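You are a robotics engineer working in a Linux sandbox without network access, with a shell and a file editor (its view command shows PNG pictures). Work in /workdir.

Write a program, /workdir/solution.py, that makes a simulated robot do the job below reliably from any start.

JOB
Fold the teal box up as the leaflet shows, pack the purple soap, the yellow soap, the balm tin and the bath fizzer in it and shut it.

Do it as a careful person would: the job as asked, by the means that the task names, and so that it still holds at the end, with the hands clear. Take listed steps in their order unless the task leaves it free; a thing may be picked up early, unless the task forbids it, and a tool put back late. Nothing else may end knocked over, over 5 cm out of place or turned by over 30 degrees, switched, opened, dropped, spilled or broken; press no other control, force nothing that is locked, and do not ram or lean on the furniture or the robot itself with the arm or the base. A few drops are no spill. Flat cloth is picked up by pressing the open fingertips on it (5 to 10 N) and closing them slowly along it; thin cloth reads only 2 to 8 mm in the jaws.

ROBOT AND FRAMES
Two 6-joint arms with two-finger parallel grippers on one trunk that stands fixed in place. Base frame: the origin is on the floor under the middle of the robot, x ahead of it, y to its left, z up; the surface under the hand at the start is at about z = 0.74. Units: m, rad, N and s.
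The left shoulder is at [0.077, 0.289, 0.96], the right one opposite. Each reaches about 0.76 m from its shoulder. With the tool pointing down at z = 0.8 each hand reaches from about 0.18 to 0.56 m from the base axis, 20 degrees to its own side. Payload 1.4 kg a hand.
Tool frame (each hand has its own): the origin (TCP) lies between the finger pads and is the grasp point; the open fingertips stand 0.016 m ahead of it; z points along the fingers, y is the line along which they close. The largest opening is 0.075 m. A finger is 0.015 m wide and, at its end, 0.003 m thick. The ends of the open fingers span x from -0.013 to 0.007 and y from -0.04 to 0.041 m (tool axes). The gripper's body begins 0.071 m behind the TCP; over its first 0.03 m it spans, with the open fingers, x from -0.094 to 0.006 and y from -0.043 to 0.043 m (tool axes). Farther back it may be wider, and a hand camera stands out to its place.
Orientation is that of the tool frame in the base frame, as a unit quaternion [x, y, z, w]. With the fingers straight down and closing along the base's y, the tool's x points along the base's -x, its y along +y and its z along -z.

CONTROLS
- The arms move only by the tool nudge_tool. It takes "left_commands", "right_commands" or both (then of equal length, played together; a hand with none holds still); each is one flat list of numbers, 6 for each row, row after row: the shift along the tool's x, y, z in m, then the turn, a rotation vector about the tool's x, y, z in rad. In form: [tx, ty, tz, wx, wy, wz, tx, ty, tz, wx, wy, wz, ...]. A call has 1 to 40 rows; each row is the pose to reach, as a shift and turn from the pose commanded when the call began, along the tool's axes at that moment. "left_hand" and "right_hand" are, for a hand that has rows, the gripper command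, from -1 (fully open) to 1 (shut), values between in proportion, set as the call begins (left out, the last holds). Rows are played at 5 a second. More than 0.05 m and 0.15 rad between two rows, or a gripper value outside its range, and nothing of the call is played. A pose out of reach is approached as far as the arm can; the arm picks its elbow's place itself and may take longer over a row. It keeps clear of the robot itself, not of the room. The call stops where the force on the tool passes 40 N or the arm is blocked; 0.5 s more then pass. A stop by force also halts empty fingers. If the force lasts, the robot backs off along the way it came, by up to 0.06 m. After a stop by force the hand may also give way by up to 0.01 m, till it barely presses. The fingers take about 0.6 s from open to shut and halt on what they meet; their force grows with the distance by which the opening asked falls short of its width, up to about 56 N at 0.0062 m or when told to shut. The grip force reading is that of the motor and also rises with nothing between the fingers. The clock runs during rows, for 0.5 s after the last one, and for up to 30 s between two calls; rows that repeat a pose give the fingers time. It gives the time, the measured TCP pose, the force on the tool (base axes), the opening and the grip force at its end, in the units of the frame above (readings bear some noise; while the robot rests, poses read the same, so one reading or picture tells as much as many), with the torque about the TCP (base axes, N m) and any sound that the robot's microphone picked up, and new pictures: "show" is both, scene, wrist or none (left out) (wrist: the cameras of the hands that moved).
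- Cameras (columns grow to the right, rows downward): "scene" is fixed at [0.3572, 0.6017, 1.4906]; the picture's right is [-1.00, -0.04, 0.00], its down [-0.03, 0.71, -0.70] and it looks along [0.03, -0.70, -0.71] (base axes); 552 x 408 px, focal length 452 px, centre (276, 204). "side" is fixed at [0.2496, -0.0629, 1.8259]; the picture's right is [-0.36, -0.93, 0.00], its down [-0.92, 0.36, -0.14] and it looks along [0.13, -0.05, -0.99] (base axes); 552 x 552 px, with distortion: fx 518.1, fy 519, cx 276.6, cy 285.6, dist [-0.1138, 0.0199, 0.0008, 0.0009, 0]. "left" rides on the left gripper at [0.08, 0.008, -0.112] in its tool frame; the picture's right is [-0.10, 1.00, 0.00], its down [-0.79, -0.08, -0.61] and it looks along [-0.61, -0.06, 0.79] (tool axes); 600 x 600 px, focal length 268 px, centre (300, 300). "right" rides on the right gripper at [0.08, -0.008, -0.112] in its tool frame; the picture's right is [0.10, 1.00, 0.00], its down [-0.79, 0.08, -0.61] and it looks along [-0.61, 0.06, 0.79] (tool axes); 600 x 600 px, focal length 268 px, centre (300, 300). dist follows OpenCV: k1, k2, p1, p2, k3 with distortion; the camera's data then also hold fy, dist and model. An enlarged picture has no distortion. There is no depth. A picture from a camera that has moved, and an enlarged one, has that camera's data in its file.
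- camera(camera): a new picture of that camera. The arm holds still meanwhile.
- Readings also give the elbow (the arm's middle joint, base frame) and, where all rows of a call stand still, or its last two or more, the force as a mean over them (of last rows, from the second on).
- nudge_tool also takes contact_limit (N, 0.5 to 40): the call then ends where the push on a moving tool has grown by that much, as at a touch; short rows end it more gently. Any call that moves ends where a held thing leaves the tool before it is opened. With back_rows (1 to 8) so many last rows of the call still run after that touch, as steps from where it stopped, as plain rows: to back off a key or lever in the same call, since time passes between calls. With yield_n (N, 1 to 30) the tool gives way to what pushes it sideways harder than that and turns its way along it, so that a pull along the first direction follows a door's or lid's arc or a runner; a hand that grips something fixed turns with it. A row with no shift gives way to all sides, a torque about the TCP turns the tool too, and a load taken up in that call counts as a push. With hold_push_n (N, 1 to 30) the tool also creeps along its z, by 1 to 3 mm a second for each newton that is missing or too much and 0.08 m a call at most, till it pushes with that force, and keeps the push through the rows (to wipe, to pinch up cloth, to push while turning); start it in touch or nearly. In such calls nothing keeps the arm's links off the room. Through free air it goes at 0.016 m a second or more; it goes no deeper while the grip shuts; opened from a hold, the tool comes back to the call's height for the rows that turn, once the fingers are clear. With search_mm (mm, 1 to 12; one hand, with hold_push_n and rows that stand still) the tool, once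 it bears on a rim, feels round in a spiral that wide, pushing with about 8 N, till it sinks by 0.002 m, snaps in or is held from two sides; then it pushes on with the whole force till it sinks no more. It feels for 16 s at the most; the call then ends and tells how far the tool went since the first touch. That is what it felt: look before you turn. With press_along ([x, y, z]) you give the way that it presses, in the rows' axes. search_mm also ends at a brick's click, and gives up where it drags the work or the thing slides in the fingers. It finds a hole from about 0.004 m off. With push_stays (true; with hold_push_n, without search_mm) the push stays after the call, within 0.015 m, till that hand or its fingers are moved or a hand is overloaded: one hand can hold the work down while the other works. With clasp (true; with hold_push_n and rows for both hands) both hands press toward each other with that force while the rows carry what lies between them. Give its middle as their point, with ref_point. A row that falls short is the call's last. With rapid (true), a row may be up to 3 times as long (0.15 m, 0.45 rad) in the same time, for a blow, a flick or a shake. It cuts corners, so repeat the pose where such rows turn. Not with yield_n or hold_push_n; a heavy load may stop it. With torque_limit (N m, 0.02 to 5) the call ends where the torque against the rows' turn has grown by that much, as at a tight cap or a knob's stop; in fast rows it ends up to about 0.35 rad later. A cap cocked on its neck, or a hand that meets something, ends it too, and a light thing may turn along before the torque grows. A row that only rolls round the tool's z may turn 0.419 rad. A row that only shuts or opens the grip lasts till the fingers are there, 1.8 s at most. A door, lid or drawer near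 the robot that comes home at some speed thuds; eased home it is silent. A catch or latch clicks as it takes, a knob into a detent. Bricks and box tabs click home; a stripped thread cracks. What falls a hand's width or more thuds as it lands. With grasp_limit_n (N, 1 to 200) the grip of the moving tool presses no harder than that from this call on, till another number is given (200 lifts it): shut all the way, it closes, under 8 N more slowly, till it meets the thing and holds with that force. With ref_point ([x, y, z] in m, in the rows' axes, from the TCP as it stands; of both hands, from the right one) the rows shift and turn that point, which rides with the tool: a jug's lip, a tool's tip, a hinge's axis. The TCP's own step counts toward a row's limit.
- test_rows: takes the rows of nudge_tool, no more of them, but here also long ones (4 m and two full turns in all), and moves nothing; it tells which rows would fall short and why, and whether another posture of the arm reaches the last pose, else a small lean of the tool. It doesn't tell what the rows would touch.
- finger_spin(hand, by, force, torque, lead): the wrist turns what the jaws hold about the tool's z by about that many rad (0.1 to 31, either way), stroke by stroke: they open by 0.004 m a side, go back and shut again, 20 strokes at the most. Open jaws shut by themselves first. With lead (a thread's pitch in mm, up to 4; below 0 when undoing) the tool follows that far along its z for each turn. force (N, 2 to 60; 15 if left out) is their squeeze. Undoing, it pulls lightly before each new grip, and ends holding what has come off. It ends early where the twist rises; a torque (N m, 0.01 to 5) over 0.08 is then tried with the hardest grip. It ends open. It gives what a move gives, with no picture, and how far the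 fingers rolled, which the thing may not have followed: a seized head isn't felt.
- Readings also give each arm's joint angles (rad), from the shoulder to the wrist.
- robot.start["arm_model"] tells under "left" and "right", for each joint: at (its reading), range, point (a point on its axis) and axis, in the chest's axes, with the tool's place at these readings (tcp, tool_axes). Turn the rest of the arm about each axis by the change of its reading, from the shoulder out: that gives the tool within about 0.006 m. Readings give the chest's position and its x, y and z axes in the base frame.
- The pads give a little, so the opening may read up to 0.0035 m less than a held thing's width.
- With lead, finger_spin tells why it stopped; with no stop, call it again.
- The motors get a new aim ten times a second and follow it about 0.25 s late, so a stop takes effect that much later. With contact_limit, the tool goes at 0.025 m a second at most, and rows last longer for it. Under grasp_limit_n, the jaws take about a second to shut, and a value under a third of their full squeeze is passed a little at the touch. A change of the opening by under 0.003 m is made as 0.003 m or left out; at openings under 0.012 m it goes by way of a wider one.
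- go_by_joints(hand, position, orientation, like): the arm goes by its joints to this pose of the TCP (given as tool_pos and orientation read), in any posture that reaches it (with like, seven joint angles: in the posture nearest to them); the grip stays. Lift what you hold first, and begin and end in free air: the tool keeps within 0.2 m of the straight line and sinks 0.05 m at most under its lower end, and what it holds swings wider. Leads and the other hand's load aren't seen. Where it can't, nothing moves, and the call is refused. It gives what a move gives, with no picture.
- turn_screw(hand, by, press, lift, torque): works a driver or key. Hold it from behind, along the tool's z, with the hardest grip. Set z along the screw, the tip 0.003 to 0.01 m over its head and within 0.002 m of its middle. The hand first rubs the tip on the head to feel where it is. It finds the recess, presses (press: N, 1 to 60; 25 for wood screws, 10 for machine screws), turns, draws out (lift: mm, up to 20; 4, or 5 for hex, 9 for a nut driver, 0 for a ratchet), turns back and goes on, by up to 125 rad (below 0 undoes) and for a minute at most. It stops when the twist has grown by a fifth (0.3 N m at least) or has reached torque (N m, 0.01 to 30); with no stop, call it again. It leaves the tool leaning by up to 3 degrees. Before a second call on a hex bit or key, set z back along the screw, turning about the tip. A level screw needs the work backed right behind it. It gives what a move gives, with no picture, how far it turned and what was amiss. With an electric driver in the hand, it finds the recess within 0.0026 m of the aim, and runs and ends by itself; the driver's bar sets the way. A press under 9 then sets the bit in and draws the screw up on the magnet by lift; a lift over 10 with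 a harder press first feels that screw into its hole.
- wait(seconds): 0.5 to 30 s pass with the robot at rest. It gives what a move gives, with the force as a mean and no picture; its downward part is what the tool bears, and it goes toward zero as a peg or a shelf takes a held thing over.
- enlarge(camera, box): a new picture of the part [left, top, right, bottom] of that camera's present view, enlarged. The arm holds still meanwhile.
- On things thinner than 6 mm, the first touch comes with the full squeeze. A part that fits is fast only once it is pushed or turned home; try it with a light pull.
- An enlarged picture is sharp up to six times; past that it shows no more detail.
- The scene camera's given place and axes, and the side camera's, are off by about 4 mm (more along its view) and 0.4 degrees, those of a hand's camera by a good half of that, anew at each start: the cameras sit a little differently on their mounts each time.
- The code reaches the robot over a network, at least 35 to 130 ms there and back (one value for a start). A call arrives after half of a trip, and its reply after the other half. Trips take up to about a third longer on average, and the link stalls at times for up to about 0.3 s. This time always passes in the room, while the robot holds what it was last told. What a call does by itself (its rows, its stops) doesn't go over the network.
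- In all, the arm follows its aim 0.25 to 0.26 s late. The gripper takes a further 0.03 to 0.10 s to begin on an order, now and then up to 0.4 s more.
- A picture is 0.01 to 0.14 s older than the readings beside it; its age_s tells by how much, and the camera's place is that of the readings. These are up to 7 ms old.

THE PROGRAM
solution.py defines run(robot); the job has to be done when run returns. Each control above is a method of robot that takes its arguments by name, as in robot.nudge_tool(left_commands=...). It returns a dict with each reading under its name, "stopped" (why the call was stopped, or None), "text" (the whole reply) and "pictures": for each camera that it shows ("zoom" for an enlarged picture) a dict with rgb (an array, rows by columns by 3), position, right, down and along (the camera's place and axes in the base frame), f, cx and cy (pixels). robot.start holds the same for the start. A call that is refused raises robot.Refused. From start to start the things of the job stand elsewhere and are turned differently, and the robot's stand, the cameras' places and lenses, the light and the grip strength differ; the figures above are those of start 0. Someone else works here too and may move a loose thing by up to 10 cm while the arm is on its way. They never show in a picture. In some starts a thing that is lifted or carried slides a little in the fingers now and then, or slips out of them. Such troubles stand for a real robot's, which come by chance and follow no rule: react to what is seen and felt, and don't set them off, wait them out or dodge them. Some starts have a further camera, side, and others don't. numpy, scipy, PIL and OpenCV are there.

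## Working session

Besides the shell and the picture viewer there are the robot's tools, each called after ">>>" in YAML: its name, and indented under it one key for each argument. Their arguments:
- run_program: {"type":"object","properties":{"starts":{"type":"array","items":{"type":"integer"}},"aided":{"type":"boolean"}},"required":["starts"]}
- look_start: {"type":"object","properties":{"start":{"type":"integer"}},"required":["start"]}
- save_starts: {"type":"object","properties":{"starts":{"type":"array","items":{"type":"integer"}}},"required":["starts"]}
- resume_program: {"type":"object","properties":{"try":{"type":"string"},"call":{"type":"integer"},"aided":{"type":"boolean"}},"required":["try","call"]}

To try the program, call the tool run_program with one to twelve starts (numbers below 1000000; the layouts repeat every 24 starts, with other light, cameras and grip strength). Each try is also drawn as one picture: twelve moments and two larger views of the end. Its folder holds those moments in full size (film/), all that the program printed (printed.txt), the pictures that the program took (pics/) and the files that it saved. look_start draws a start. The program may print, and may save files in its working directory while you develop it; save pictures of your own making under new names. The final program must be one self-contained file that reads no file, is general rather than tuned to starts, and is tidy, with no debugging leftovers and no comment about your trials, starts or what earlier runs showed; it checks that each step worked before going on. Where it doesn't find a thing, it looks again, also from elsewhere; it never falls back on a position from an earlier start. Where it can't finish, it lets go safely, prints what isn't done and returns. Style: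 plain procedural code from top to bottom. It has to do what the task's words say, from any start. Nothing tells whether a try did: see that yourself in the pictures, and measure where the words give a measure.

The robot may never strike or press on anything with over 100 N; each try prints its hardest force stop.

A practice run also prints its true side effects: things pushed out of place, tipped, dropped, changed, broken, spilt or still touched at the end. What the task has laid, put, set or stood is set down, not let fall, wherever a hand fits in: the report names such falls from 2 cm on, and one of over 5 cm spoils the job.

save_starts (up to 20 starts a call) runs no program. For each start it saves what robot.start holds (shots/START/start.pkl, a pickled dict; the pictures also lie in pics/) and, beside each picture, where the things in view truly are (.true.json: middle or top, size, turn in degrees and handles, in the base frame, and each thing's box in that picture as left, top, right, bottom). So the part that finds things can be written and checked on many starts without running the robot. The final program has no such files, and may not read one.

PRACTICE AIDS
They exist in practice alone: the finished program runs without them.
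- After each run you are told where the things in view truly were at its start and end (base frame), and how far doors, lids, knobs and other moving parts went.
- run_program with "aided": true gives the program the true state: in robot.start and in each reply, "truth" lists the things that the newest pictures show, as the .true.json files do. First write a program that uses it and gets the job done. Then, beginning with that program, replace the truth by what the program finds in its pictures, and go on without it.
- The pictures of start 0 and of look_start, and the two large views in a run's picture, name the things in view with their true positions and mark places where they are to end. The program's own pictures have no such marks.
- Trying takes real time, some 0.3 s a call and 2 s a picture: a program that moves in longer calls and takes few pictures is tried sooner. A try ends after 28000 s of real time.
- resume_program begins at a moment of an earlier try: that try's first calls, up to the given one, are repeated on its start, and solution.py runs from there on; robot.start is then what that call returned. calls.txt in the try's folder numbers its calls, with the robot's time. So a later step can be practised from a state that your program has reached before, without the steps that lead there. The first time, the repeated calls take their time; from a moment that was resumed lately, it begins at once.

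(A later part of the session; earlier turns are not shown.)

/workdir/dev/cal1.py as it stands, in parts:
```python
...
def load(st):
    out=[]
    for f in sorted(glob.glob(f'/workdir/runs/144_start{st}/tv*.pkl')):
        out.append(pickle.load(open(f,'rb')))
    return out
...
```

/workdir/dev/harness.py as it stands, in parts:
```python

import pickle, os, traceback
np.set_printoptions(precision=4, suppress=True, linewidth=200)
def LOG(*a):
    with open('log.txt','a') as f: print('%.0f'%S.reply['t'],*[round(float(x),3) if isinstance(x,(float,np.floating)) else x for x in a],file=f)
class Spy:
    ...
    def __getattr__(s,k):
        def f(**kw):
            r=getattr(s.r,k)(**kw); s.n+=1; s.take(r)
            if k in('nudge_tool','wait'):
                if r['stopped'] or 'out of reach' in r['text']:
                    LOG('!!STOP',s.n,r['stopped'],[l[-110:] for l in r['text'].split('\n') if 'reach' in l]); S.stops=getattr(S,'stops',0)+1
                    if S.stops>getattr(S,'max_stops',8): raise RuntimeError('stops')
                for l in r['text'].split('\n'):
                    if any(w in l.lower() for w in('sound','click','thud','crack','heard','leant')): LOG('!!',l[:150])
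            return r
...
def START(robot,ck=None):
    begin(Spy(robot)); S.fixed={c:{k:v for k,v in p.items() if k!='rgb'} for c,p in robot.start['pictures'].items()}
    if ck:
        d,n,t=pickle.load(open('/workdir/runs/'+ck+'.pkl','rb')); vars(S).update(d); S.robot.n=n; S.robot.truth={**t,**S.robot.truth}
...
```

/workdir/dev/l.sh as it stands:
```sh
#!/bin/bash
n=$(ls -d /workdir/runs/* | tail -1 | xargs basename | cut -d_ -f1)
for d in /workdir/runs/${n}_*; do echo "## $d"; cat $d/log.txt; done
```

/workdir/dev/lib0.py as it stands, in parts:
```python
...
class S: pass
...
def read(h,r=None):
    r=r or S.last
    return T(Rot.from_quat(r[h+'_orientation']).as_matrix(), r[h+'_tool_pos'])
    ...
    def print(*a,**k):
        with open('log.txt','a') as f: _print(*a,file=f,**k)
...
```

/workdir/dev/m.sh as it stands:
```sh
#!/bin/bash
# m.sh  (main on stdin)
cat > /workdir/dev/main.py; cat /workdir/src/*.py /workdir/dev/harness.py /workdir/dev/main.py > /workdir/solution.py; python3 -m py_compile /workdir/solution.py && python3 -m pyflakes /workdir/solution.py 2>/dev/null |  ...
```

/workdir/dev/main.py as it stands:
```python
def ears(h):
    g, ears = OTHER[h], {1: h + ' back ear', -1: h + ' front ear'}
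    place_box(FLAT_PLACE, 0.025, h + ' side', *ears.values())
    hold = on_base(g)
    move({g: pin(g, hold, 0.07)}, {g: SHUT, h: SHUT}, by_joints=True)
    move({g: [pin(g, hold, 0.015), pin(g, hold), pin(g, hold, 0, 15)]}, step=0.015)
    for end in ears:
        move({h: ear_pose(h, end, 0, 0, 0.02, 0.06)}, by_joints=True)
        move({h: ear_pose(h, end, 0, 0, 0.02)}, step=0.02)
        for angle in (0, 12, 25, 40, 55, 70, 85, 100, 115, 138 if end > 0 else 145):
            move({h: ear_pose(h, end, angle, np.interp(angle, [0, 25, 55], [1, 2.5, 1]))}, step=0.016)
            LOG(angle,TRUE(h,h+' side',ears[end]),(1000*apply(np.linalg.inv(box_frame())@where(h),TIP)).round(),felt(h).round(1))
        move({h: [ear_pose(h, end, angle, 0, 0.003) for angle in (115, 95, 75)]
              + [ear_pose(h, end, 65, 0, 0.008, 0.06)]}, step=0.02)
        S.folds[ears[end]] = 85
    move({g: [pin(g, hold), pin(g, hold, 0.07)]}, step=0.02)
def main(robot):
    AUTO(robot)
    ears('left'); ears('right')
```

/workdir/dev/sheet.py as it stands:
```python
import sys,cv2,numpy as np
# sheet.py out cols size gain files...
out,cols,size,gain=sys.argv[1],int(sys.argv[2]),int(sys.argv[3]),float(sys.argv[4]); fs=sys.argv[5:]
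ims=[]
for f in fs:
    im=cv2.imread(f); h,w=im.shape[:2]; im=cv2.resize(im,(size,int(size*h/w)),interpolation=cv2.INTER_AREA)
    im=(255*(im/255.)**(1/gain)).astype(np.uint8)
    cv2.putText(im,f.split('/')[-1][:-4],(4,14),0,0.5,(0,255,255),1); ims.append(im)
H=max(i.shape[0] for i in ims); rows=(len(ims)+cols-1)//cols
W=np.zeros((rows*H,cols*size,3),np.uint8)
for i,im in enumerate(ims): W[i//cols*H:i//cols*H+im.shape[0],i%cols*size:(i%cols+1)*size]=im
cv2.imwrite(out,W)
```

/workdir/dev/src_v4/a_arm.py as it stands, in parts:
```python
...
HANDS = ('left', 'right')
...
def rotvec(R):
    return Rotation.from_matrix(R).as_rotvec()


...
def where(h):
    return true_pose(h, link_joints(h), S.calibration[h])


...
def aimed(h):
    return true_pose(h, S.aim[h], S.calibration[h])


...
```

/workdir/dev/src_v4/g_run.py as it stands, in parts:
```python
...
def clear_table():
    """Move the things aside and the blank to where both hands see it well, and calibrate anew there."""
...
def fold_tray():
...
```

View /tmp/s.png

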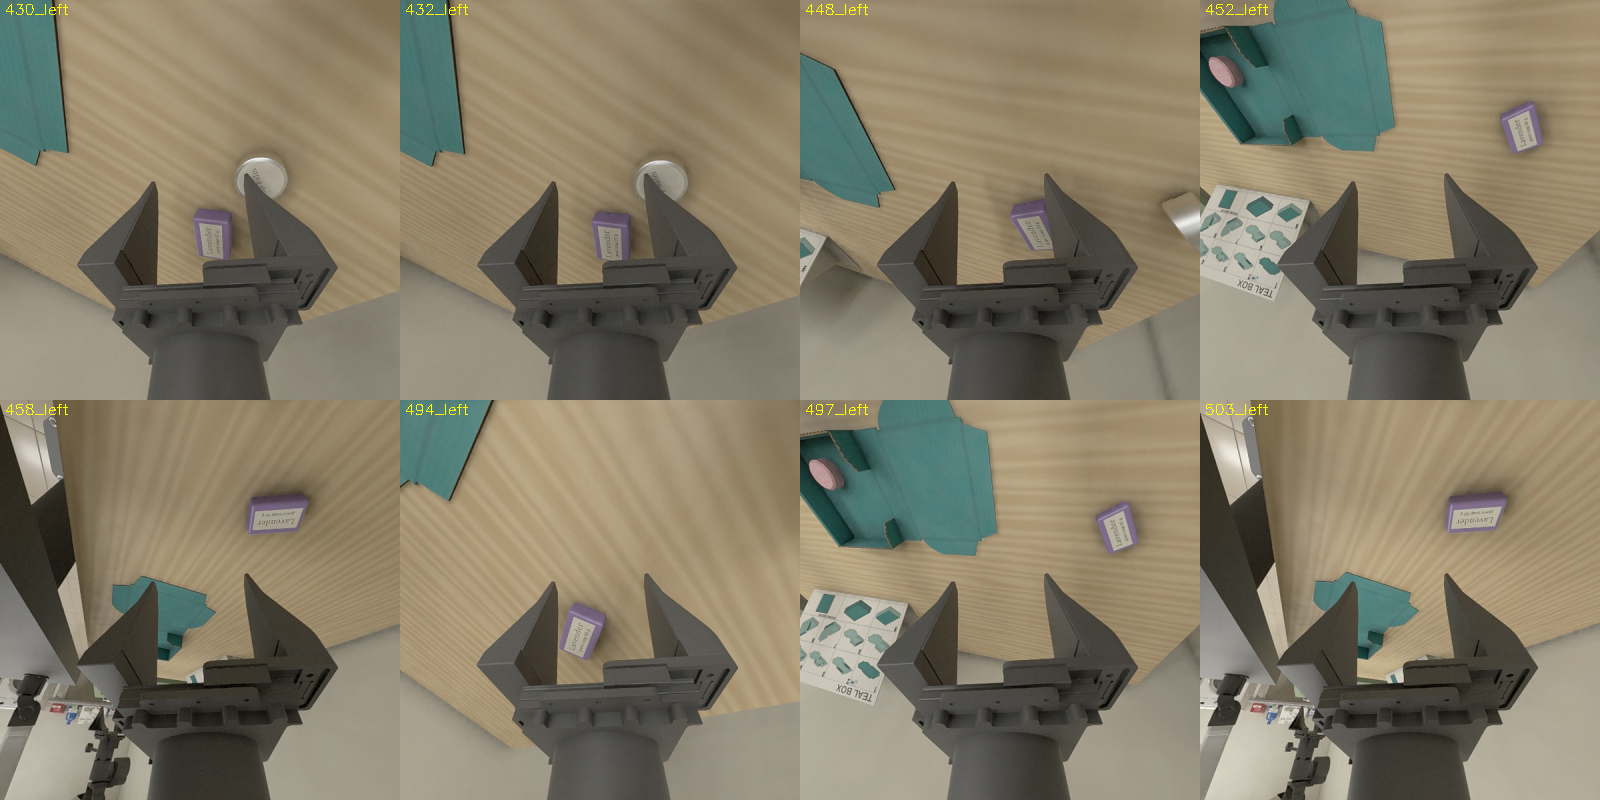

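```bash
cd /workdir/runs && cat > ../dev/campos.py <<'EOF'
import json,glob,sys,numpy as np
run,h,a,b=sys.argv[1],sys.argv[2],int(sys.argv[3]),int(sys.argv[4])
out=[]
for f in sorted(glob.glob(f'/workdir/runs/{run}/pics/*_{h}.json')):
    n=int(f.split('/')[-1][:3])
    if a<=n<=b:
        d=json.load(open(f)); out.append('%d:%s'%(n,','.join('%.0f'%(1000*x) for x in d['position'])))
print(' '.join(out))
EOF
python3 ../dev/campos.py 151_start116 left 180 530; sed -n '385,412p' 151_start116/calls.txt | tr '\n' ';'; echo; python3 ../dev/campos.py 151_start114 left 280 520; python3 ../dev/campos.py 151_start110 right 340 620;  python3 ../dev/campos.py 151_start115 right 240 620;  python3 ../dev/campos.py 151_start115 left 240 620
```

```text
180:252,191,989 183:233,168,993 187:214,142,1063 191:276,198,926 201:216,143,1063 205:268,-50,931 218:217,142,1064 231:294,198,929 235:217,143,1062 247:291,174,913 250:216,137,1062 268:339,214,1042 271:214,141,1063 290:340,214,1040 293:218,140,1063 305:215,140,1063 320:217,143,1062 323:217,143,1062 339:220,141,1061 343:220,141,1061 369:224,176,1075 403:220,181,1074 406:220,181,1074 425:221,171,1076 430:266,393,900 432:267,392,894 443:223,174,1082 448:259,425,890 452:301,338,1060 455:371,200,1020 458:286,512,981 461:366,255,1054 464:379,313,1020 467:344,150,1074 470:222,173,1082 477:222,174,1078 489:220,175,1074 494:286,376,907 497:300,340,1061 500:372,198,1018 503:288,512,982 506:365,256,1051 509:379,314,1020 512:342,153,1071 515:219,173,1079 523:221,173,1077 528:260,444,882
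385 635.9 s nudge_tool;386 637.2 s nudge_tool;387 638.4 s nudge_tool;388 640.9 s nudge_tool;389 647.1 s nudge_tool;390 648.9 s nudge_tool;391 650.3 s nudge_tool;392 651.8 s nudge_tool;393 654.4 s nudge_tool;394 655.5 s nudge_tool;395 655.6 s camera;396 655.8 s camera;397 657.4 s nudge_tool;398 657.6 s test_rows;399 660.5 s nudge_tool;400 660.7 s camera;401 661.5 s nudge_tool;402 663.6 s nudge_tool;403 663.7 s camera;404 663.9 s camera;405 666.0 s nudge_tool;406 666.1 s camera;407 666.3 s camera;408 669.6 s nudge_tool;409 669.8 s camera;410 669.9 s camera;411 672.7 s nudge_tool;412 672.8 s camera;
285:217,143,1063 288:217,143,1063 304:219,145,1066 307:219,145,1066 334:224,178,1077 368:225,180,1078 371:225,180,1078 390:222,174,1078 395:443,395,914 397:446,393,888 407:222,174,1079 413:451,367,925 419:225,176,1078 430:222,174,1077 435:462,326,912 437:466,321,883 448:222,174,1078 453:562,422,920 459:225,176,1078 464:510,336,911 466:509,332,882 477:222,179,1079 482:511,270,928 488:223,175,1079 493:609,394,933 495:613,384,911 506:222,177,1077 511:607,240,974 513:617,222,953
342:222,-154,1069 345:222,-154,1069 361:224,-154,1068 364:224,-154,1068 401:222,-154,1067 404:222,-154,1067 408:246,-362,945 410:240,-364,918 420:248,-100,961 423:224,-154,1069 442:222,-154,1066 460:223,-153,1067 465:235,-415,920 467:235,-415,892 480:223,-154,1070 483:289,-292,1061 495:222,-152,1070 499:257,-426,947 503:303,-310,1086 510:223,-154,1065 514:290,-187,920 516:291,-185,894 527:226,-151,1069 532:269,-187,887 534:268,-186,859 544:224,-152,1068 555:223,-153,1068 559:319,-182,948 561:319,-184,920 573:224,-151,1068 577:286,-187,921 579:286,-185,895 590:225,-154,1069 594:319,-186,951 596:321,-186,924 607:224,-152,1067 611:266,-186,888 614:265,-184,861
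256:341,-92,1041 259:217,-140,1061 271:218,-143,1062 287:218,-143,1064 290:218,-143,1064 306:218,-141,1062 309:218,-141,1062 336:217,-143,1062 360:217,-142,1062 372:219,-143,1063 393:217,-141,1062 404:218,-142,1063
255:343,216,1043 258:219,147,1065 270:219,145,1064 286:220,148,1064 289:220,148,1064 305:220,148,1064 308:220,148,1064 335:227,183,1074 359:226,182,1074 371:226,179,1075 392:227,182,1075 403:226,179,1075
```

```bash
cd /workdir/runs/ && python3 ../dev/sheet.py /tmp/s.png 5 340 1.6 151_start114/pics/{371,390,395,397,413,419,435,437,453,466}_left.png 151_start110/pics/{465,467,480,483,499,503,514,516,534,561}_right.png
```

```text
(no output)
```

View /tmp/s.png

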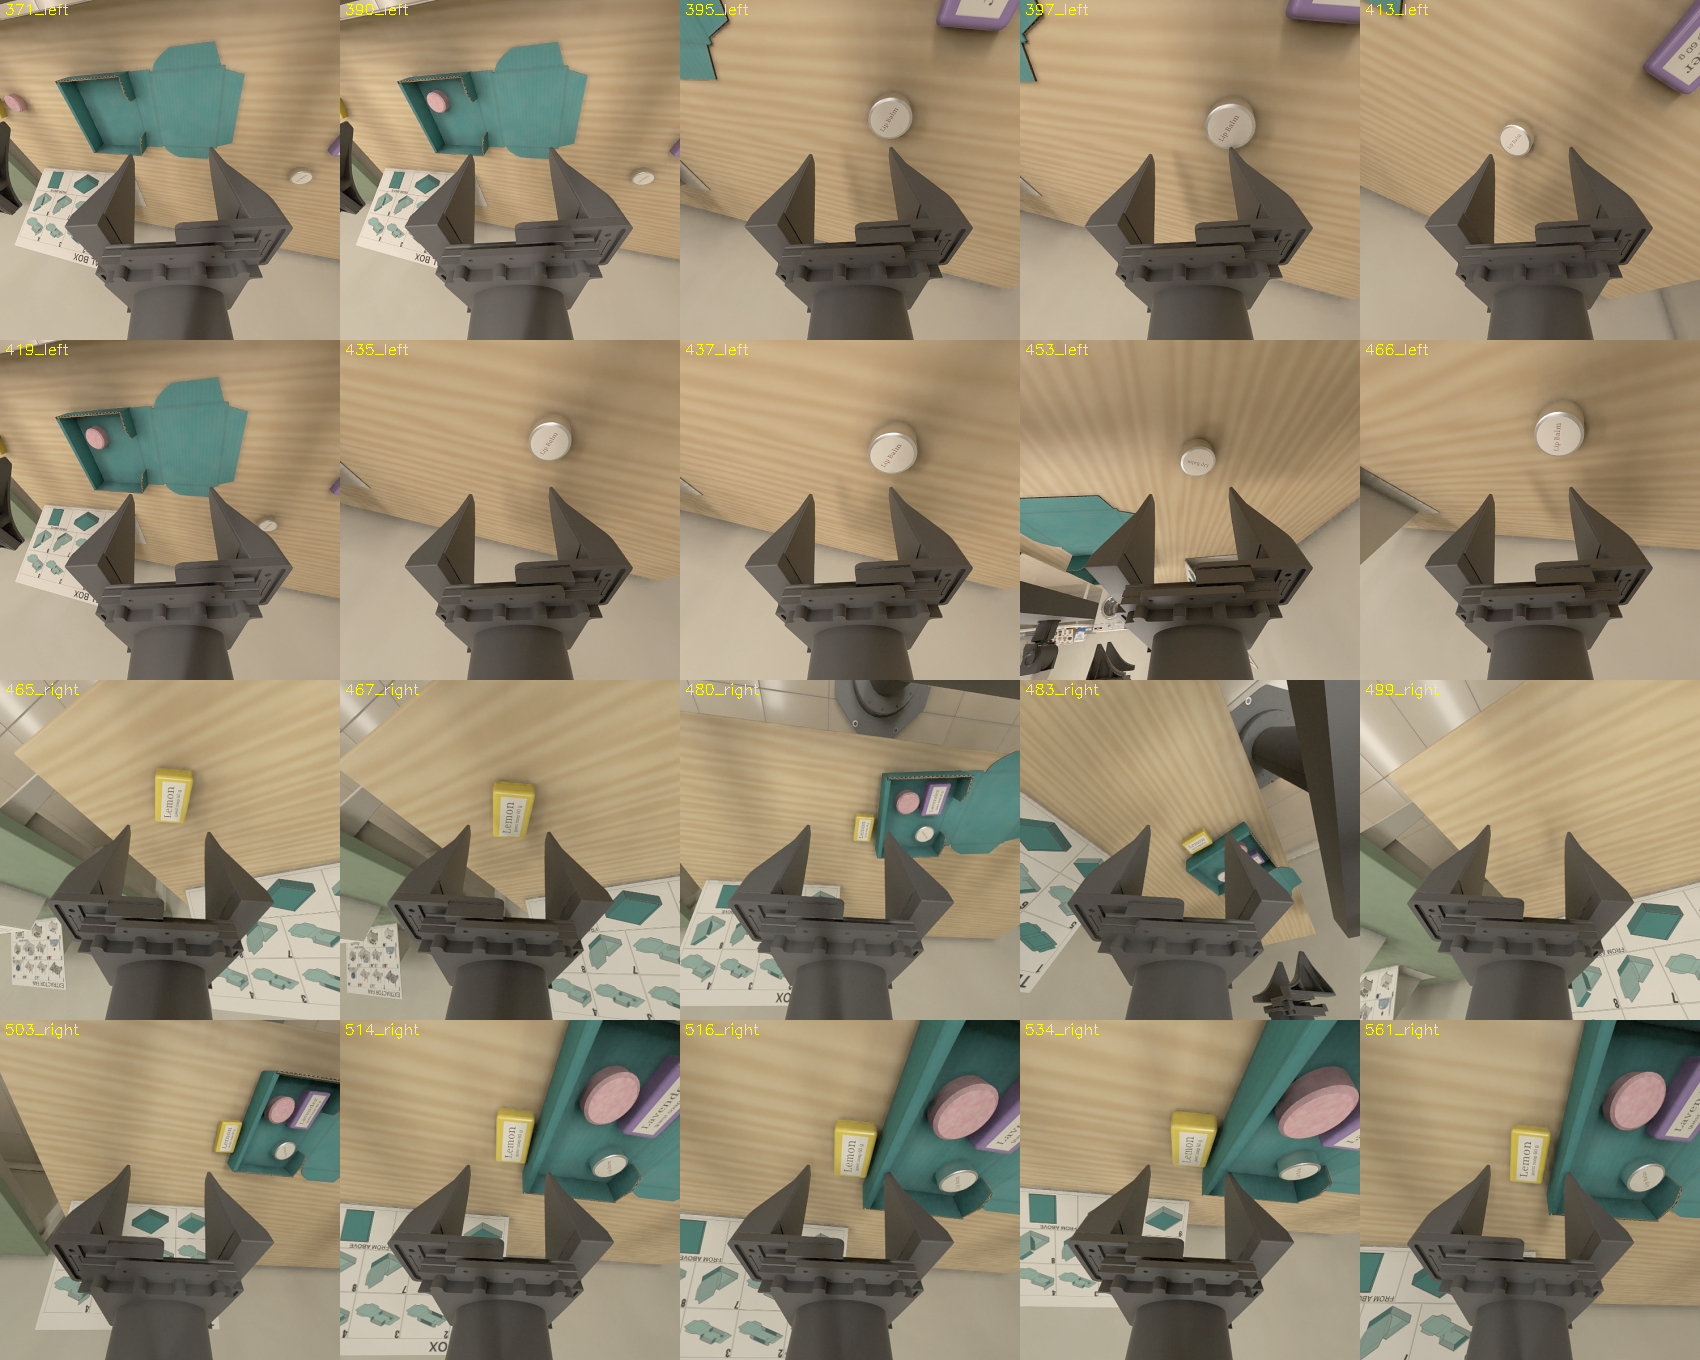

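```bash
cd /workdir && python3 - <<'EOF'
s=open('dev/harness.py').read()
s=s.replace("if any(w in l.lower() for w in('sound','click','thud','crack','heard','leant')): LOG('!!',l[:150])",
 "if l.strip() and not re.match(r'(t|(left|right)_[a-z_ ]+|chest \\w+):',l) and not re.fullmatch(USUAL,l.strip()): LOG('!!',s.n,l[:260])")
s=s.replace("import pickle, os, traceback","import pickle, os, traceback, re\nUSUAL='xxx'")
s+='''
_views_from = views_from
def views_from(*a):
    v = _views_from(*a)
    for h in HANDS:
        d = np.linalg.inv(aimed(h)) @ where(h); e = 1000*np.linalg.norm(d[:3,3]), np.degrees(np.linalg.norm(rotvec(d[:3,:3])))
        LOG('drift' if e[0] < 6 else '!!DRIFT', h, round(e[0],1), round(e[1],1))
    return v
'''
open('dev/harness.py','w').write(s)
EOF
dev/m.sh <<'EOF'
def main(robot):
    START(robot)
    clear_table(); fold_tray()
EOF
```

```text
(no output)
```

>>> run_program:
  starts: [115,110]
  aided: true

```text
start 115: the program ran to its end; ended at 511 s after 356 calls; force stops 0; side effects: none; picture: runs/152_start115/film.png
truly, at the start (base frame, m): teal box middle [0.441, 0.034, 0.741], turned -71.0 degrees; purple soap middle [0.308, 0.28, 0.751], turned -89.0 degrees; teal box inside top [0.442, 0.035, 0.743], turned -71.0 degrees; yellow soap middle [0.349, -0.216, 0.751], turned 142.0 degrees; balm tin middle [0.487, 0.28, 0.75], turned 23.0 degrees; bath fizzer middle [0.456, -0.193, 0.752], turned 118.0 degrees; teal box right front ear middle [0.383, -0.105, 0.741], turned to -0.0 degrees (shut 90.0, open 0.0); teal box inner wall middle [0.301, -0.014, 0.741], turned to 0.0 degrees (shut 90.0, open 0.0); teal box wall top middle [0.324, -0.006, 0.741], turned to -0.0 degrees (shut 90.0, open 0.0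); teal box front wall middle [0.348, 0.002, 0.741], turned to -0.0 degrees (shut 90.0, open 0.0); teal box left side middle [0.404, 0.141, 0.741], turned to 0.0 degrees (shut 90.0, open 0.0); teal box left front ear middle [0.309, 0.109, 0.741], turned to -0.0 degrees (shut 90.0, open 0.0); teal box right side middle [0.478, -0.073, 0.741], turned to 0.0 degrees (shut 90.0, open 0.0); teal box left back ear middle [0.497, 0.173, 0.741], turned to 0.0 degrees (shut 90.0, open 0.0); teal box right back ear middle [0.57, -0.041, 0.741], turned to 0.0 degrees (shut 90.0, open 0.0); teal box back wall middle [0.534, 0.066, 0.741], turned to -0.0 degrees (shut 90.0, open 0.0)
truly, at the end (base frame, m): teal box middle [0.373, -0.067, 0.741], turned 1.0 degrees; purple soap middle [0.424, 0.437, 0.751], turned 30.0 degrees; teal box inside top [0.373, -0.065, 0.743], turned 1.0 degrees; yellow soap middle [0.325, -0.36, 0.751], turned -180.0 degrees; balm tin middle [0.332, 0.439, 0.75], turned 53.0 degrees; bath fizzer middle [0.328, -0.46, 0.752], turned 4.0 degrees; teal box wall top middle [0.374, -0.141, 0.784], turned to 91.0 degrees (shut 90.0, open 0.0); teal box left front ear middle [0.31, -0.142, 0.763], turned to 89.5 degrees (shut 90.0, open 0.0); teal box left side middle [0.281, -0.069, 0.763], turned to 89.2 degrees (shut 90.0, open 0.0); teal box inner wall middle [0.374, -0.137, 0.763], turned to 88.0 degrees (shut 90.0, open 0.0); teal box front wall middle [0.375, -0.144, 0.763], turned to 89.3 degrees (shut 90.0, open 0.0); teal box left lid wing middle [0.266, 0.125, 0.742], turned to 0.3 degrees (shut 90.0, open 0.0); teal box lid middle [0.37, 0.124, 0.742], turned to -0.0 degrees (shut 90.0, open 0.0); teal box left back ear middle [0.304, 0.008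, 0.763], turned to 82.8 degrees (shut 90.0, open 0.0); teal box lid flap middle [0.368, 0.213, 0.742], turned to 0.0 degrees (shut 90.0, open 0.0); teal box back wall middle [0.371, 0.031, 0.742], turned to 0.0 degrees (shut 90.0, open 0.0)
truly, parts that move: teal box right front ear turns from 90 (shut) to 0 (open) degrees: -0 at the start, -2.7 to 155 on the way, 89.5 at the end; teal box inner wall turns from 90 (shut) to 0 (open) degrees: 0 at the start, 0 to 108.7 on the way, 88 at the end; teal box wall top turns from 90 (shut) to 0 (open) degrees: -0 at the start, -0 to 98.9 on the way, 91 at the end; teal box front wall turns from 90 (shut) to 0 (open) degrees: -0 at the start, -0 to 89.9 on the way, 89.3 at the end; teal box left side turns from 90 (shut) to 0 (open) degrees: 0 at the start, 0 to 135.6 on the way, 89.2 at the end; teal box left front ear turns from 90 (shut) to 0 (open) degrees: -0 at the start, -2.6 to 144.6 on the way, 89.5 at the end; teal box right side turns from 90 (shut) to 0 (open) degrees: 0 at the start, 0 to 135.7 on the way, 89.2 at the end; teal box left back ear turns from 90 (shut) to 0 (open) degrees: 0 at the start, -2.6 to 144 on the way, 82.8 at the end

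start 110: the program ran to its end; ended at 590 s after 402 calls; force stops 0; side effects: none; picture: runs/152_start110/film.png
truly, at the start (base frame, m): teal box middle [0.529, 0.013, 0.741], turned 72.0 degrees; purple soap middle [0.451, 0.296, 0.751], turned -144.0 degrees; teal box inside top [0.527, 0.014, 0.743], turned 72.0 degrees; yellow soap middle [0.291, -0.194, 0.751], turned 176.0 degrees; balm tin middle [0.581, 0.203, 0.75], turned -158.0 degrees; bath fizzer middle [0.497, -0.196, 0.752], turned 80.0 degrees; teal box left lid wing middle [0.312, -0.024, 0.741], turned to 0.0 degrees (shut 90.0, open 0.0); teal box left back ear middle [0.401, -0.063, 0.741], turned to 0.0 degrees (shut 90.0, open 0.0); teal box left side middle [0.493, -0.094, 0.741], turned to 0.0 degrees (shut 90.0, open 0.0); teal box lid middle [0.348, 0.074, 0.741], turned to 0.0 degrees (shut 90.0, open 0.0); teal box back wall middle [0.436, 0.044, 0.741], turned to -0.0 degrees (shut 90.0, open 0.0); teal box lid flap middle [0.263, 0.101, 0.741], turned to 0.0 degrees (shut 90.0, open 0.0); teal box left front ear middle [0.589, -0.126, 0.741], turned to -0.0 degrees (shut 90.0, open 0.0); teal box right lid wing middle [0.377, 0.173, 0.741], turned to 0.0 degrees (shut 90.0, open 0.0); teal box right back ear middle [0.472, 0.151, 0.741], turned to 0.0 degrees (shut 90.0, open 0.0); teal box front wall middle [0.622, -0.018, 0.741], turned to -0.0 degrees (shut 90.0, open 0.0)
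truly, at the end (base frame, m): teal box middle [0.362, -0.063, 0.742], turned 2.0 degrees; purple soap middle [0.327, 0.436, 0.751], turned -150.0 degrees; teal box inside top [0.362, -0.061, 0.743], turned 2.0 degrees; yellow soap middle [0.336, -0.463, 0.751], turned 150.0 degrees; balm tin middle [0.423, 0.442, 0.75], turned -116.0 degrees; bath fizzer middle [0.325, -0.359, 0.752], turned -6.0 degrees; teal box wall top middle [0.365, -0.137, 0.784], turned to 91.1 degrees (shut 90.0, open 0.0); teal box left front ear middle [0.3, -0.139, 0.763], turned to 89.5 degrees (shut 90.0, open 0.0); teal box inner wall middle [0.365, -0.133, 0.763], turned to 87.9 degrees (shut 90.0, open 0.0); teal box front wall middle [0.365, -0.14, 0.763], turned to 89.3 degrees (shut 90.0, open 0.0); teal box left side middle [0.27, -0.067, 0.763], turned to 89.2 degrees (shut 90.0, open 0.0); teal box left lid wing middle [0.252, 0.127, 0.742], turned to 0.3 degrees (shut 90.0, open 0.0); teal box lid middle [0.355, 0.128, 0.742], turned to -0.1 degrees (shut 90.0, open 0.0); teal box lid flap middle [0.352, 0.217, 0.742], turned to 0.2 degrees (shut 90.0, open 0.0); teal box left back ear middle [0.292, 0.01, 0.763], turned to 84.4 degrees (shut 90.0, open 0.0); teal box right front ear middle [0.43, -0.134, 0.763], turned to 89.5 degrees (shut 90.0, open 0.0)
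truly, parts that move: teal box left lid wing turns from 90 (shut) to 0 (open) degrees: 0 at the start, 0 to 0.3 on the way, 0.3 at the end; teal box left back ear turns from 90 (shut) to 0 (open) degrees: 0 at the start, -4.7 to 147.8 on the way, 84.4 at the end; teal box left side turns from 90 (shut) to 0 (open) degrees: 0 at the start, 0 to 136.6 on the way, 89.2 at the end; teal box lid turns from 90 (shut) to 0 (open) degrees: 0 at the start, -0.1 to 0.3 on the way, -0.1 at the end; teal box back wall turns from 90 (shut) to 0 (open) degrees: -0 at the start, -1.1 to 0.2 on the way, 0 at the end; teal box lid flap turns from 90 (shut) to 0 (open) degrees: 0 at the start, 0 to 0.3 on the way, 0.2 at the end; teal box left front ear turns from 90 (shut) to 0 (open) degrees: -0 at the start, -4.7 to 147 on the way, 89.5 at the end; teal box right lid wing turns from 90 (shut) to 0 (open) degrees: 0 at the start, -0.1 to 0.1 on the way, 0.1 at the end
```

```bash
cd /workdir && dev/l.sh | grep '!! ' | cut -d' ' -f4- | sed 's/[-0-9.]\+/N/g' | sort | uniq -c | sort -rn | cut -c1-300; dev/l.sh | grep "DRIFT\|FAILED\|STOP\|LIMIT\|==\|##" | head -50
```

```text
    348 right joints allow a turn about the tool's z of: [N, N]
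    308 left joints allow a turn about the tool's z of: [N, N]
      2 heard: click, click
      1 right hand out of reach, approached as far as the arm can: row N (row N: the arm can't take that pose from this posture; short by N m and N rad)
## /workdir/runs/152_start110
119 == checkpoint cleared call 88
232 == checkpoint placed call 175
274 == checkpoint crease_side call 209
333 == checkpoint fold_side call 251
436 == checkpoint fold_ears call 295
455 !!STOP 305 None ["far as the arm can: row 1 (row 1: the arm can't take that pose from this posture; short by 0.0 m and 0.07 rad)"]
456 !!FAILED crease_front [] a move was cut short
494 == checkpoint crease_front call 328
529 == checkpoint crease_top call 353
590 == checkpoint lock_front call 402
## /workdir/runs/152_start115
121 == checkpoint cleared call 88
157 == checkpoint placed call 127
193 == checkpoint crease_side call 159
250 == checkpoint fold_side call 199
351 == checkpoint fold_ears call 243
404 == checkpoint crease_front call 272
438 == checkpoint crease_top call 297
511 == checkpoint lock_front call 356
```

```bash
cd /workdir && cat > dev/pic2call.py <<'EOF'
import sys,glob
run,a,b=sys.argv[1],int(sys.argv[2]),int(sys.argv[3])
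pics=sorted(int(f.split('/')[-1].split('_')[0]) for f in glob.glob(f'/workdir/runs/{run}/pics/*.png')); pics=[p for p in pics if p>0]
calls=[l.split() for l in open(f'/workdir/runs/{run}/calls.txt')]
cams=[c for c in calls if c[3] in('camera','enlarge')]
m=dict(zip(pics,cams)); i,j=int(m[a][0]),int(m[b][0])
print(len(pics),len(cams),' '.join('%s:%.1f%s'%(c[0],float(c[1])-float(p[1]),'' if c[3]=='nudge_tool' else c[3][:3]) for p,c in zip(calls[i-2:j],calls[i-1:j])))
EOF
python3 dev/pic2call.py 151_start116 343 403; python3 dev/pic2call.py 151_start114 307 368; python3 dev/pic2call.py 151_start115 308 359; python3 dev/pic2call.py 151_start110 364 401; python3 dev/campos.py 151_start110 right 170 345;  python3 dev/pic2call.py 151_start110 465 516
cat > solution.py <<'EOF'
def run(robot):
    print(robot.start['stopped']); print(robot.start['text'])
EOF
```

```text
220 220 299:0.2cam 300:0.1cam 301:2.4 302:3.1 303:2.5 304:1.1 305:1.1 306:1.1 307:4.0 308:2.1 309:2.8 310:2.5 311:2.8 312:0.9 313:0.8 314:1.1 315:1.6 316:1.7 317:1.7 318:2.3 319:1.4 320:1.3 321:2.1 322:0.8go_ 323:1.1 324:0.2cam 325:0.1cam 326:2.3 327:3.1 328:2.5 329:1.2 330:1.1 331:1.1 332:3.6 333:1.3 334:1.0 335:1.1 336:2.0 337:1.7 338:1.8 339:1.9 340:3.5 341:1.2 342:1.3 343:1.2 344:1.5 345:0.8 346:3.3 347:1.4 348:1.0 349:1.0 350:1.1 351:3.2 352:1.7 353:1.0 354:2.7 355:2.3 356:0.2cam
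121 121 268:0.1cam 269:0.1cam 270:2.2 271:3.0 272:2.4 273:0.9 274:1.0 275:1.0 276:4.0 277:1.9 278:2.8 279:2.4 280:2.7 281:0.8 282:0.8 283:1.0 284:1.5 285:1.6 286:1.6 287:2.1 288:1.4 289:1.3 290:2.0 291:0.8go_ 292:1.0 293:0.1cam 294:0.0cam 295:2.3 296:3.0 297:2.3 298:1.2 299:1.0 300:0.9 301:3.6 302:1.2 303:0.9 304:0.8 305:2.0 306:1.5 307:1.8 308:1.8 309:3.2 310:1.2 311:1.2 312:1.2 313:1.3 314:0.8 315:1.1 316:1.0 317:3.1 318:1.4 319:0.8 320:3.2 321:1.3 322:1.0 323:2.6 324:2.2 325:0.0cam
92 92 269:0.0cam 270:0.1cam 271:2.2 272:3.1 273:2.3 274:1.0 275:0.9 276:1.0 277:3.9 278:2.0 279:2.7 280:2.4 281:2.7 282:0.8 283:0.9 284:0.9 285:1.4 286:1.5 287:1.6 288:2.2 289:1.3 290:1.2 291:1.9 292:0.8go_ 293:0.9 294:0.1cam 295:0.0cam 296:2.3 297:2.9 298:2.6 299:1.1 300:1.0 301:0.9 302:3.4 303:1.1 304:1.0 305:0.9 306:2.0 307:1.5 308:1.8 309:1.1 310:0.8 311:1.7 312:2.2 313:1.5 314:1.4 315:1.9 316:1.0 317:0.0cam
146 146 320:0.1cam 321:2.2 322:3.0 323:2.4 324:1.0 325:1.0 326:1.0 327:4.0 328:2.0 329:2.8 330:2.4 331:3.0 332:0.8 333:0.8 334:1.0 335:1.4 336:1.6 337:1.8 338:1.8 339:3.6 340:1.4 341:1.2 342:1.2 343:1.3 344:0.8 345:3.2 346:1.4 347:0.9 348:1.0 349:3.2 350:1.4 351:1.0 352:2.6 353:2.2 354:0.0cam 355:0.1cam
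179:224,-153,1067 183:224,-94,1068 186:192,-86,976 189:344,-87,975 192:393,-186,969 195:412,-230,890 199:285,-181,916 202:256,-83,989 205:243,-58,998 208:224,-154,1069 225:225,-152,1069 240:223,-153,1068 254:308,-50,914 257:226,-155,1067 269:309,-74,932 272:227,-154,1069 291:346,-107,1045 294:224,-151,1066 312:346,-105,1047 315:224,-152,1066 327:224,-154,1067 342:222,-154,1069 345:222,-154,1069
146 146 416:0.1cam 417:1.0 418:0.1cam 419:0.8 420:1.2 421:3.8 422:5.8 423:1.4 424:0.8 425:1.4 426:1.0 427:1.5 428:0.8go_ 429:1.1 430:0.0cam 431:0.2cam 432:3.0 433:0.1cam 434:0.1cam 435:2.9 436:2.2 437:1.4 438:3.2 439:2.2 440:0.8 441:1.2 442:1.1 443:1.5 444:0.1cam 445:0.1cam 446:1.5 447:0.1tes 448:3.0 449:0.1cam 450:0.8 451:2.2 452:0.1cam 453:0.1cam 454:0.8 455:1.2 456:0.8 457:1.8 458:0.9 459:0.1cam 460:0.1cam 461:1.5 462:0.2tes 463:1.8 464:0.0cam 465:1.1 466:0.0cam
```

>>> resume_program:
  try: "151_start115"
  call: 287

```text
start 115: the program ran to its end; ended at 468 s after 0 calls; force stops 0; side effects: gift box is still touched; gift box front is still touched; gift box inner is still touched; picture: runs/153_start115/film.png
truly, at the start (base frame, m): teal box middle [0.441, 0.034, 0.741], turned -71.0 degrees; purple soap middle [0.308, 0.28, 0.751], turned -89.0 degrees; teal box inside top [0.442, 0.035, 0.743], turned -71.0 degrees; yellow soap middle [0.349, -0.216, 0.751], turned 142.0 degrees; balm tin middle [0.487, 0.28, 0.75], turned 23.0 degrees; bath fizzer middle [0.456, -0.193, 0.752], turned 118.0 degrees; teal box right front ear middle [0.383, -0.105, 0.741], turned to -0.0 degrees (shut 90.0, open 0.0); teal box inner wall middle [0.301, -0.014, 0.741], turned to 0.0 degrees (shut 90.0, open 0.0); teal box wall top middle [0.324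, -0.006, 0.741], turned to -0.0 degrees (shut 90.0, open 0.0); teal box front wall middle [0.348, 0.002, 0.741], turned to -0.0 degrees (shut 90.0, open 0.0); teal box left side middle [0.404, 0.141, 0.741], turned to 0.0 degrees (shut 90.0, open 0.0); teal box left front ear middle [0.309, 0.109, 0.741], turned to -0.0 degrees (shut 90.0, open 0.0); teal box right side middle [0.478, -0.073, 0.741], turned to 0.0 degrees (shut 90.0, open 0.0); teal box left back ear middle [0.497, 0.173, 0.741], turned to 0.0 degrees (shut 90.0, open 0.0); teal box right back ear middle [0.57, -0.041, 0.741], turned to 0.0 degrees (shut 90.0, open 0.0); teal box back wall middle [0.534, 0.066, 0.741], turned to -0.0 degrees (shut 90.0, open 0.0)
truly, at the end (base frame, m): teal box middle [0.365, -0.067, 0.742], turned 1.0 degrees; purple soap middle [0.331, 0.437, 0.751], turned 30.0 degrees; teal box inside top [0.365, -0.065, 0.743], turned 1.0 degrees; yellow soap middle [0.325, -0.361, 0.751], turned -180.0 degrees; balm tin middle [0.428, 0.439, 0.75], turned 57.0 degrees; bath fizzer middle [0.329, -0.46, 0.752], turned 3.0 degrees; teal box front wall middle [0.366, -0.143, 0.763], turned to 89.9 degrees (shut 90.0, open 0.0); teal box inner wall middle [0.366, -0.137, 0.765], turned to 108.6 degrees (shut 90.0, open 0.0); teal box wall top middle [0.366, -0.14, 0.786], turned to 71.7 degrees (shut 90.0, open 0.0); teal box right front ear middle [0.431, -0.139, 0.764], turned to 89.6 degrees (shut 90.0, open 0.0); teal box back wall middle [0.362, 0.032, 0.742], turned to -0.5 degrees (shut 90.0, open 0.0); teal box left back ear middle [0.295, 0.007, 0.764], turned to 84.7 degrees (shut 90.0, open 0.0); teal box left front ear middle [0.301, -0.142, 0.764], turned to 89.6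 degrees (shut 90.0, open 0.0); teal box right back ear middle [0.431, 0.01, 0.764], turned to 85.2 degrees (shut 90.0, open 0.0); teal box left side middle [0.272, -0.069, 0.764], turned to 88.2 degrees (shut 90.0, open 0.0); teal box right side middle [0.457, -0.065, 0.764], turned to 88.2 degrees (shut 90.0, open 0.0)
truly, parts that move: teal box right front ear turns from 90 (shut) to 0 (open) degrees: -0 at the start, -2.4 to 154.3 on the way, 89.6 at the end; teal box inner wall turns from 90 (shut) to 0 (open) degrees: 0 at the start, 0 to 108.6 on the way, 108.6 at the end; teal box wall top turns from 90 (shut) to 0 (open) degrees: -0 at the start, -0 to 97.7 on the way, 71.7 at the end; teal box front wall turns from 90 (shut) to 0 (open) degrees: -0 at the start, -0 to 91.4 on the way, 89.9 at the end; teal box left side turns from 90 (shut) to 0 (open) degrees: 0 at the start, 0 to 135.9 on the way, 88.2 at the end; teal box left front ear turns from 90 (shut) to 0 (open) degrees: -0 at the start, -3.3 to 146.3 on the way, 89.6 at the end; teal box right side turns from 90 (shut) to 0 (open) degrees: 0 at the start, 0 to 135.5 on the way, 88.2 at the end; teal box left back ear turns from 90 (shut) to 0 (open) degrees: 0 at the start, -3.2 to 147.3 on the way, 84.7 at the end
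stopped in row 4 (right hand): the held thing left the tool; the commanded pose is now the measured one
t: 467.9
left_tool_pos: [0.3518, -0.0296, 0.7601]
left_orientation: [-0.011, 0.968, -0.251, -0.006]
left_ft_force: [1.0, -0.1, 1.5]
left_mean force: [-0.83, 0.22, 20.48]
left_moment: [-0.12, -0.02, 0.04]
left_grip_width: 0.0
left_finger_force: 44.7
left_joint angles: [0.634, 0.796, 0.0, 1.752, 0.279, 1.164, 0.721]
left_elbow: [0.228, 0.176, 1.1449]
right_tool_pos: [0.3724, -0.1362, 0.7611]
right_orientation: [0.007, 1.0, -0.003, 0.001]
right_ft_force: [0.6, 0.2, 0.7]
right_mean force: [-1.56, -2.04, -1.15]
right_moment: [-0.11, -0.29, 0.06]
right_grip_width: 0.0084
right_finger_force: 59.2
right_joint angles: [0.431, 0.721, 0.0, 1.759, 0.661, 1.576, 0.445]
right_elbow: [0.2369, -0.2188, 1.158]
right joints allow a turn about the tool's z of: [1.571, -1.047]
chest position: [0.0001, -0.0002, 0.9599]
chest axes: [[1.0, 0.0, 0.0001], [0.0, 1.0, 0.0], [-0.0001, 0.0, 1.0]]
stopped in row 4 (right hand): the held thing left the tool; the commanded pose is now the measured one
```

```bash
cd /workdir/runs/ && python3 ../dev/sheet.py /tmp/s.png 5 340 1.6 151_start110/pics/{460,480,495,527,607}_right.png
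```

```text
(no output)
```

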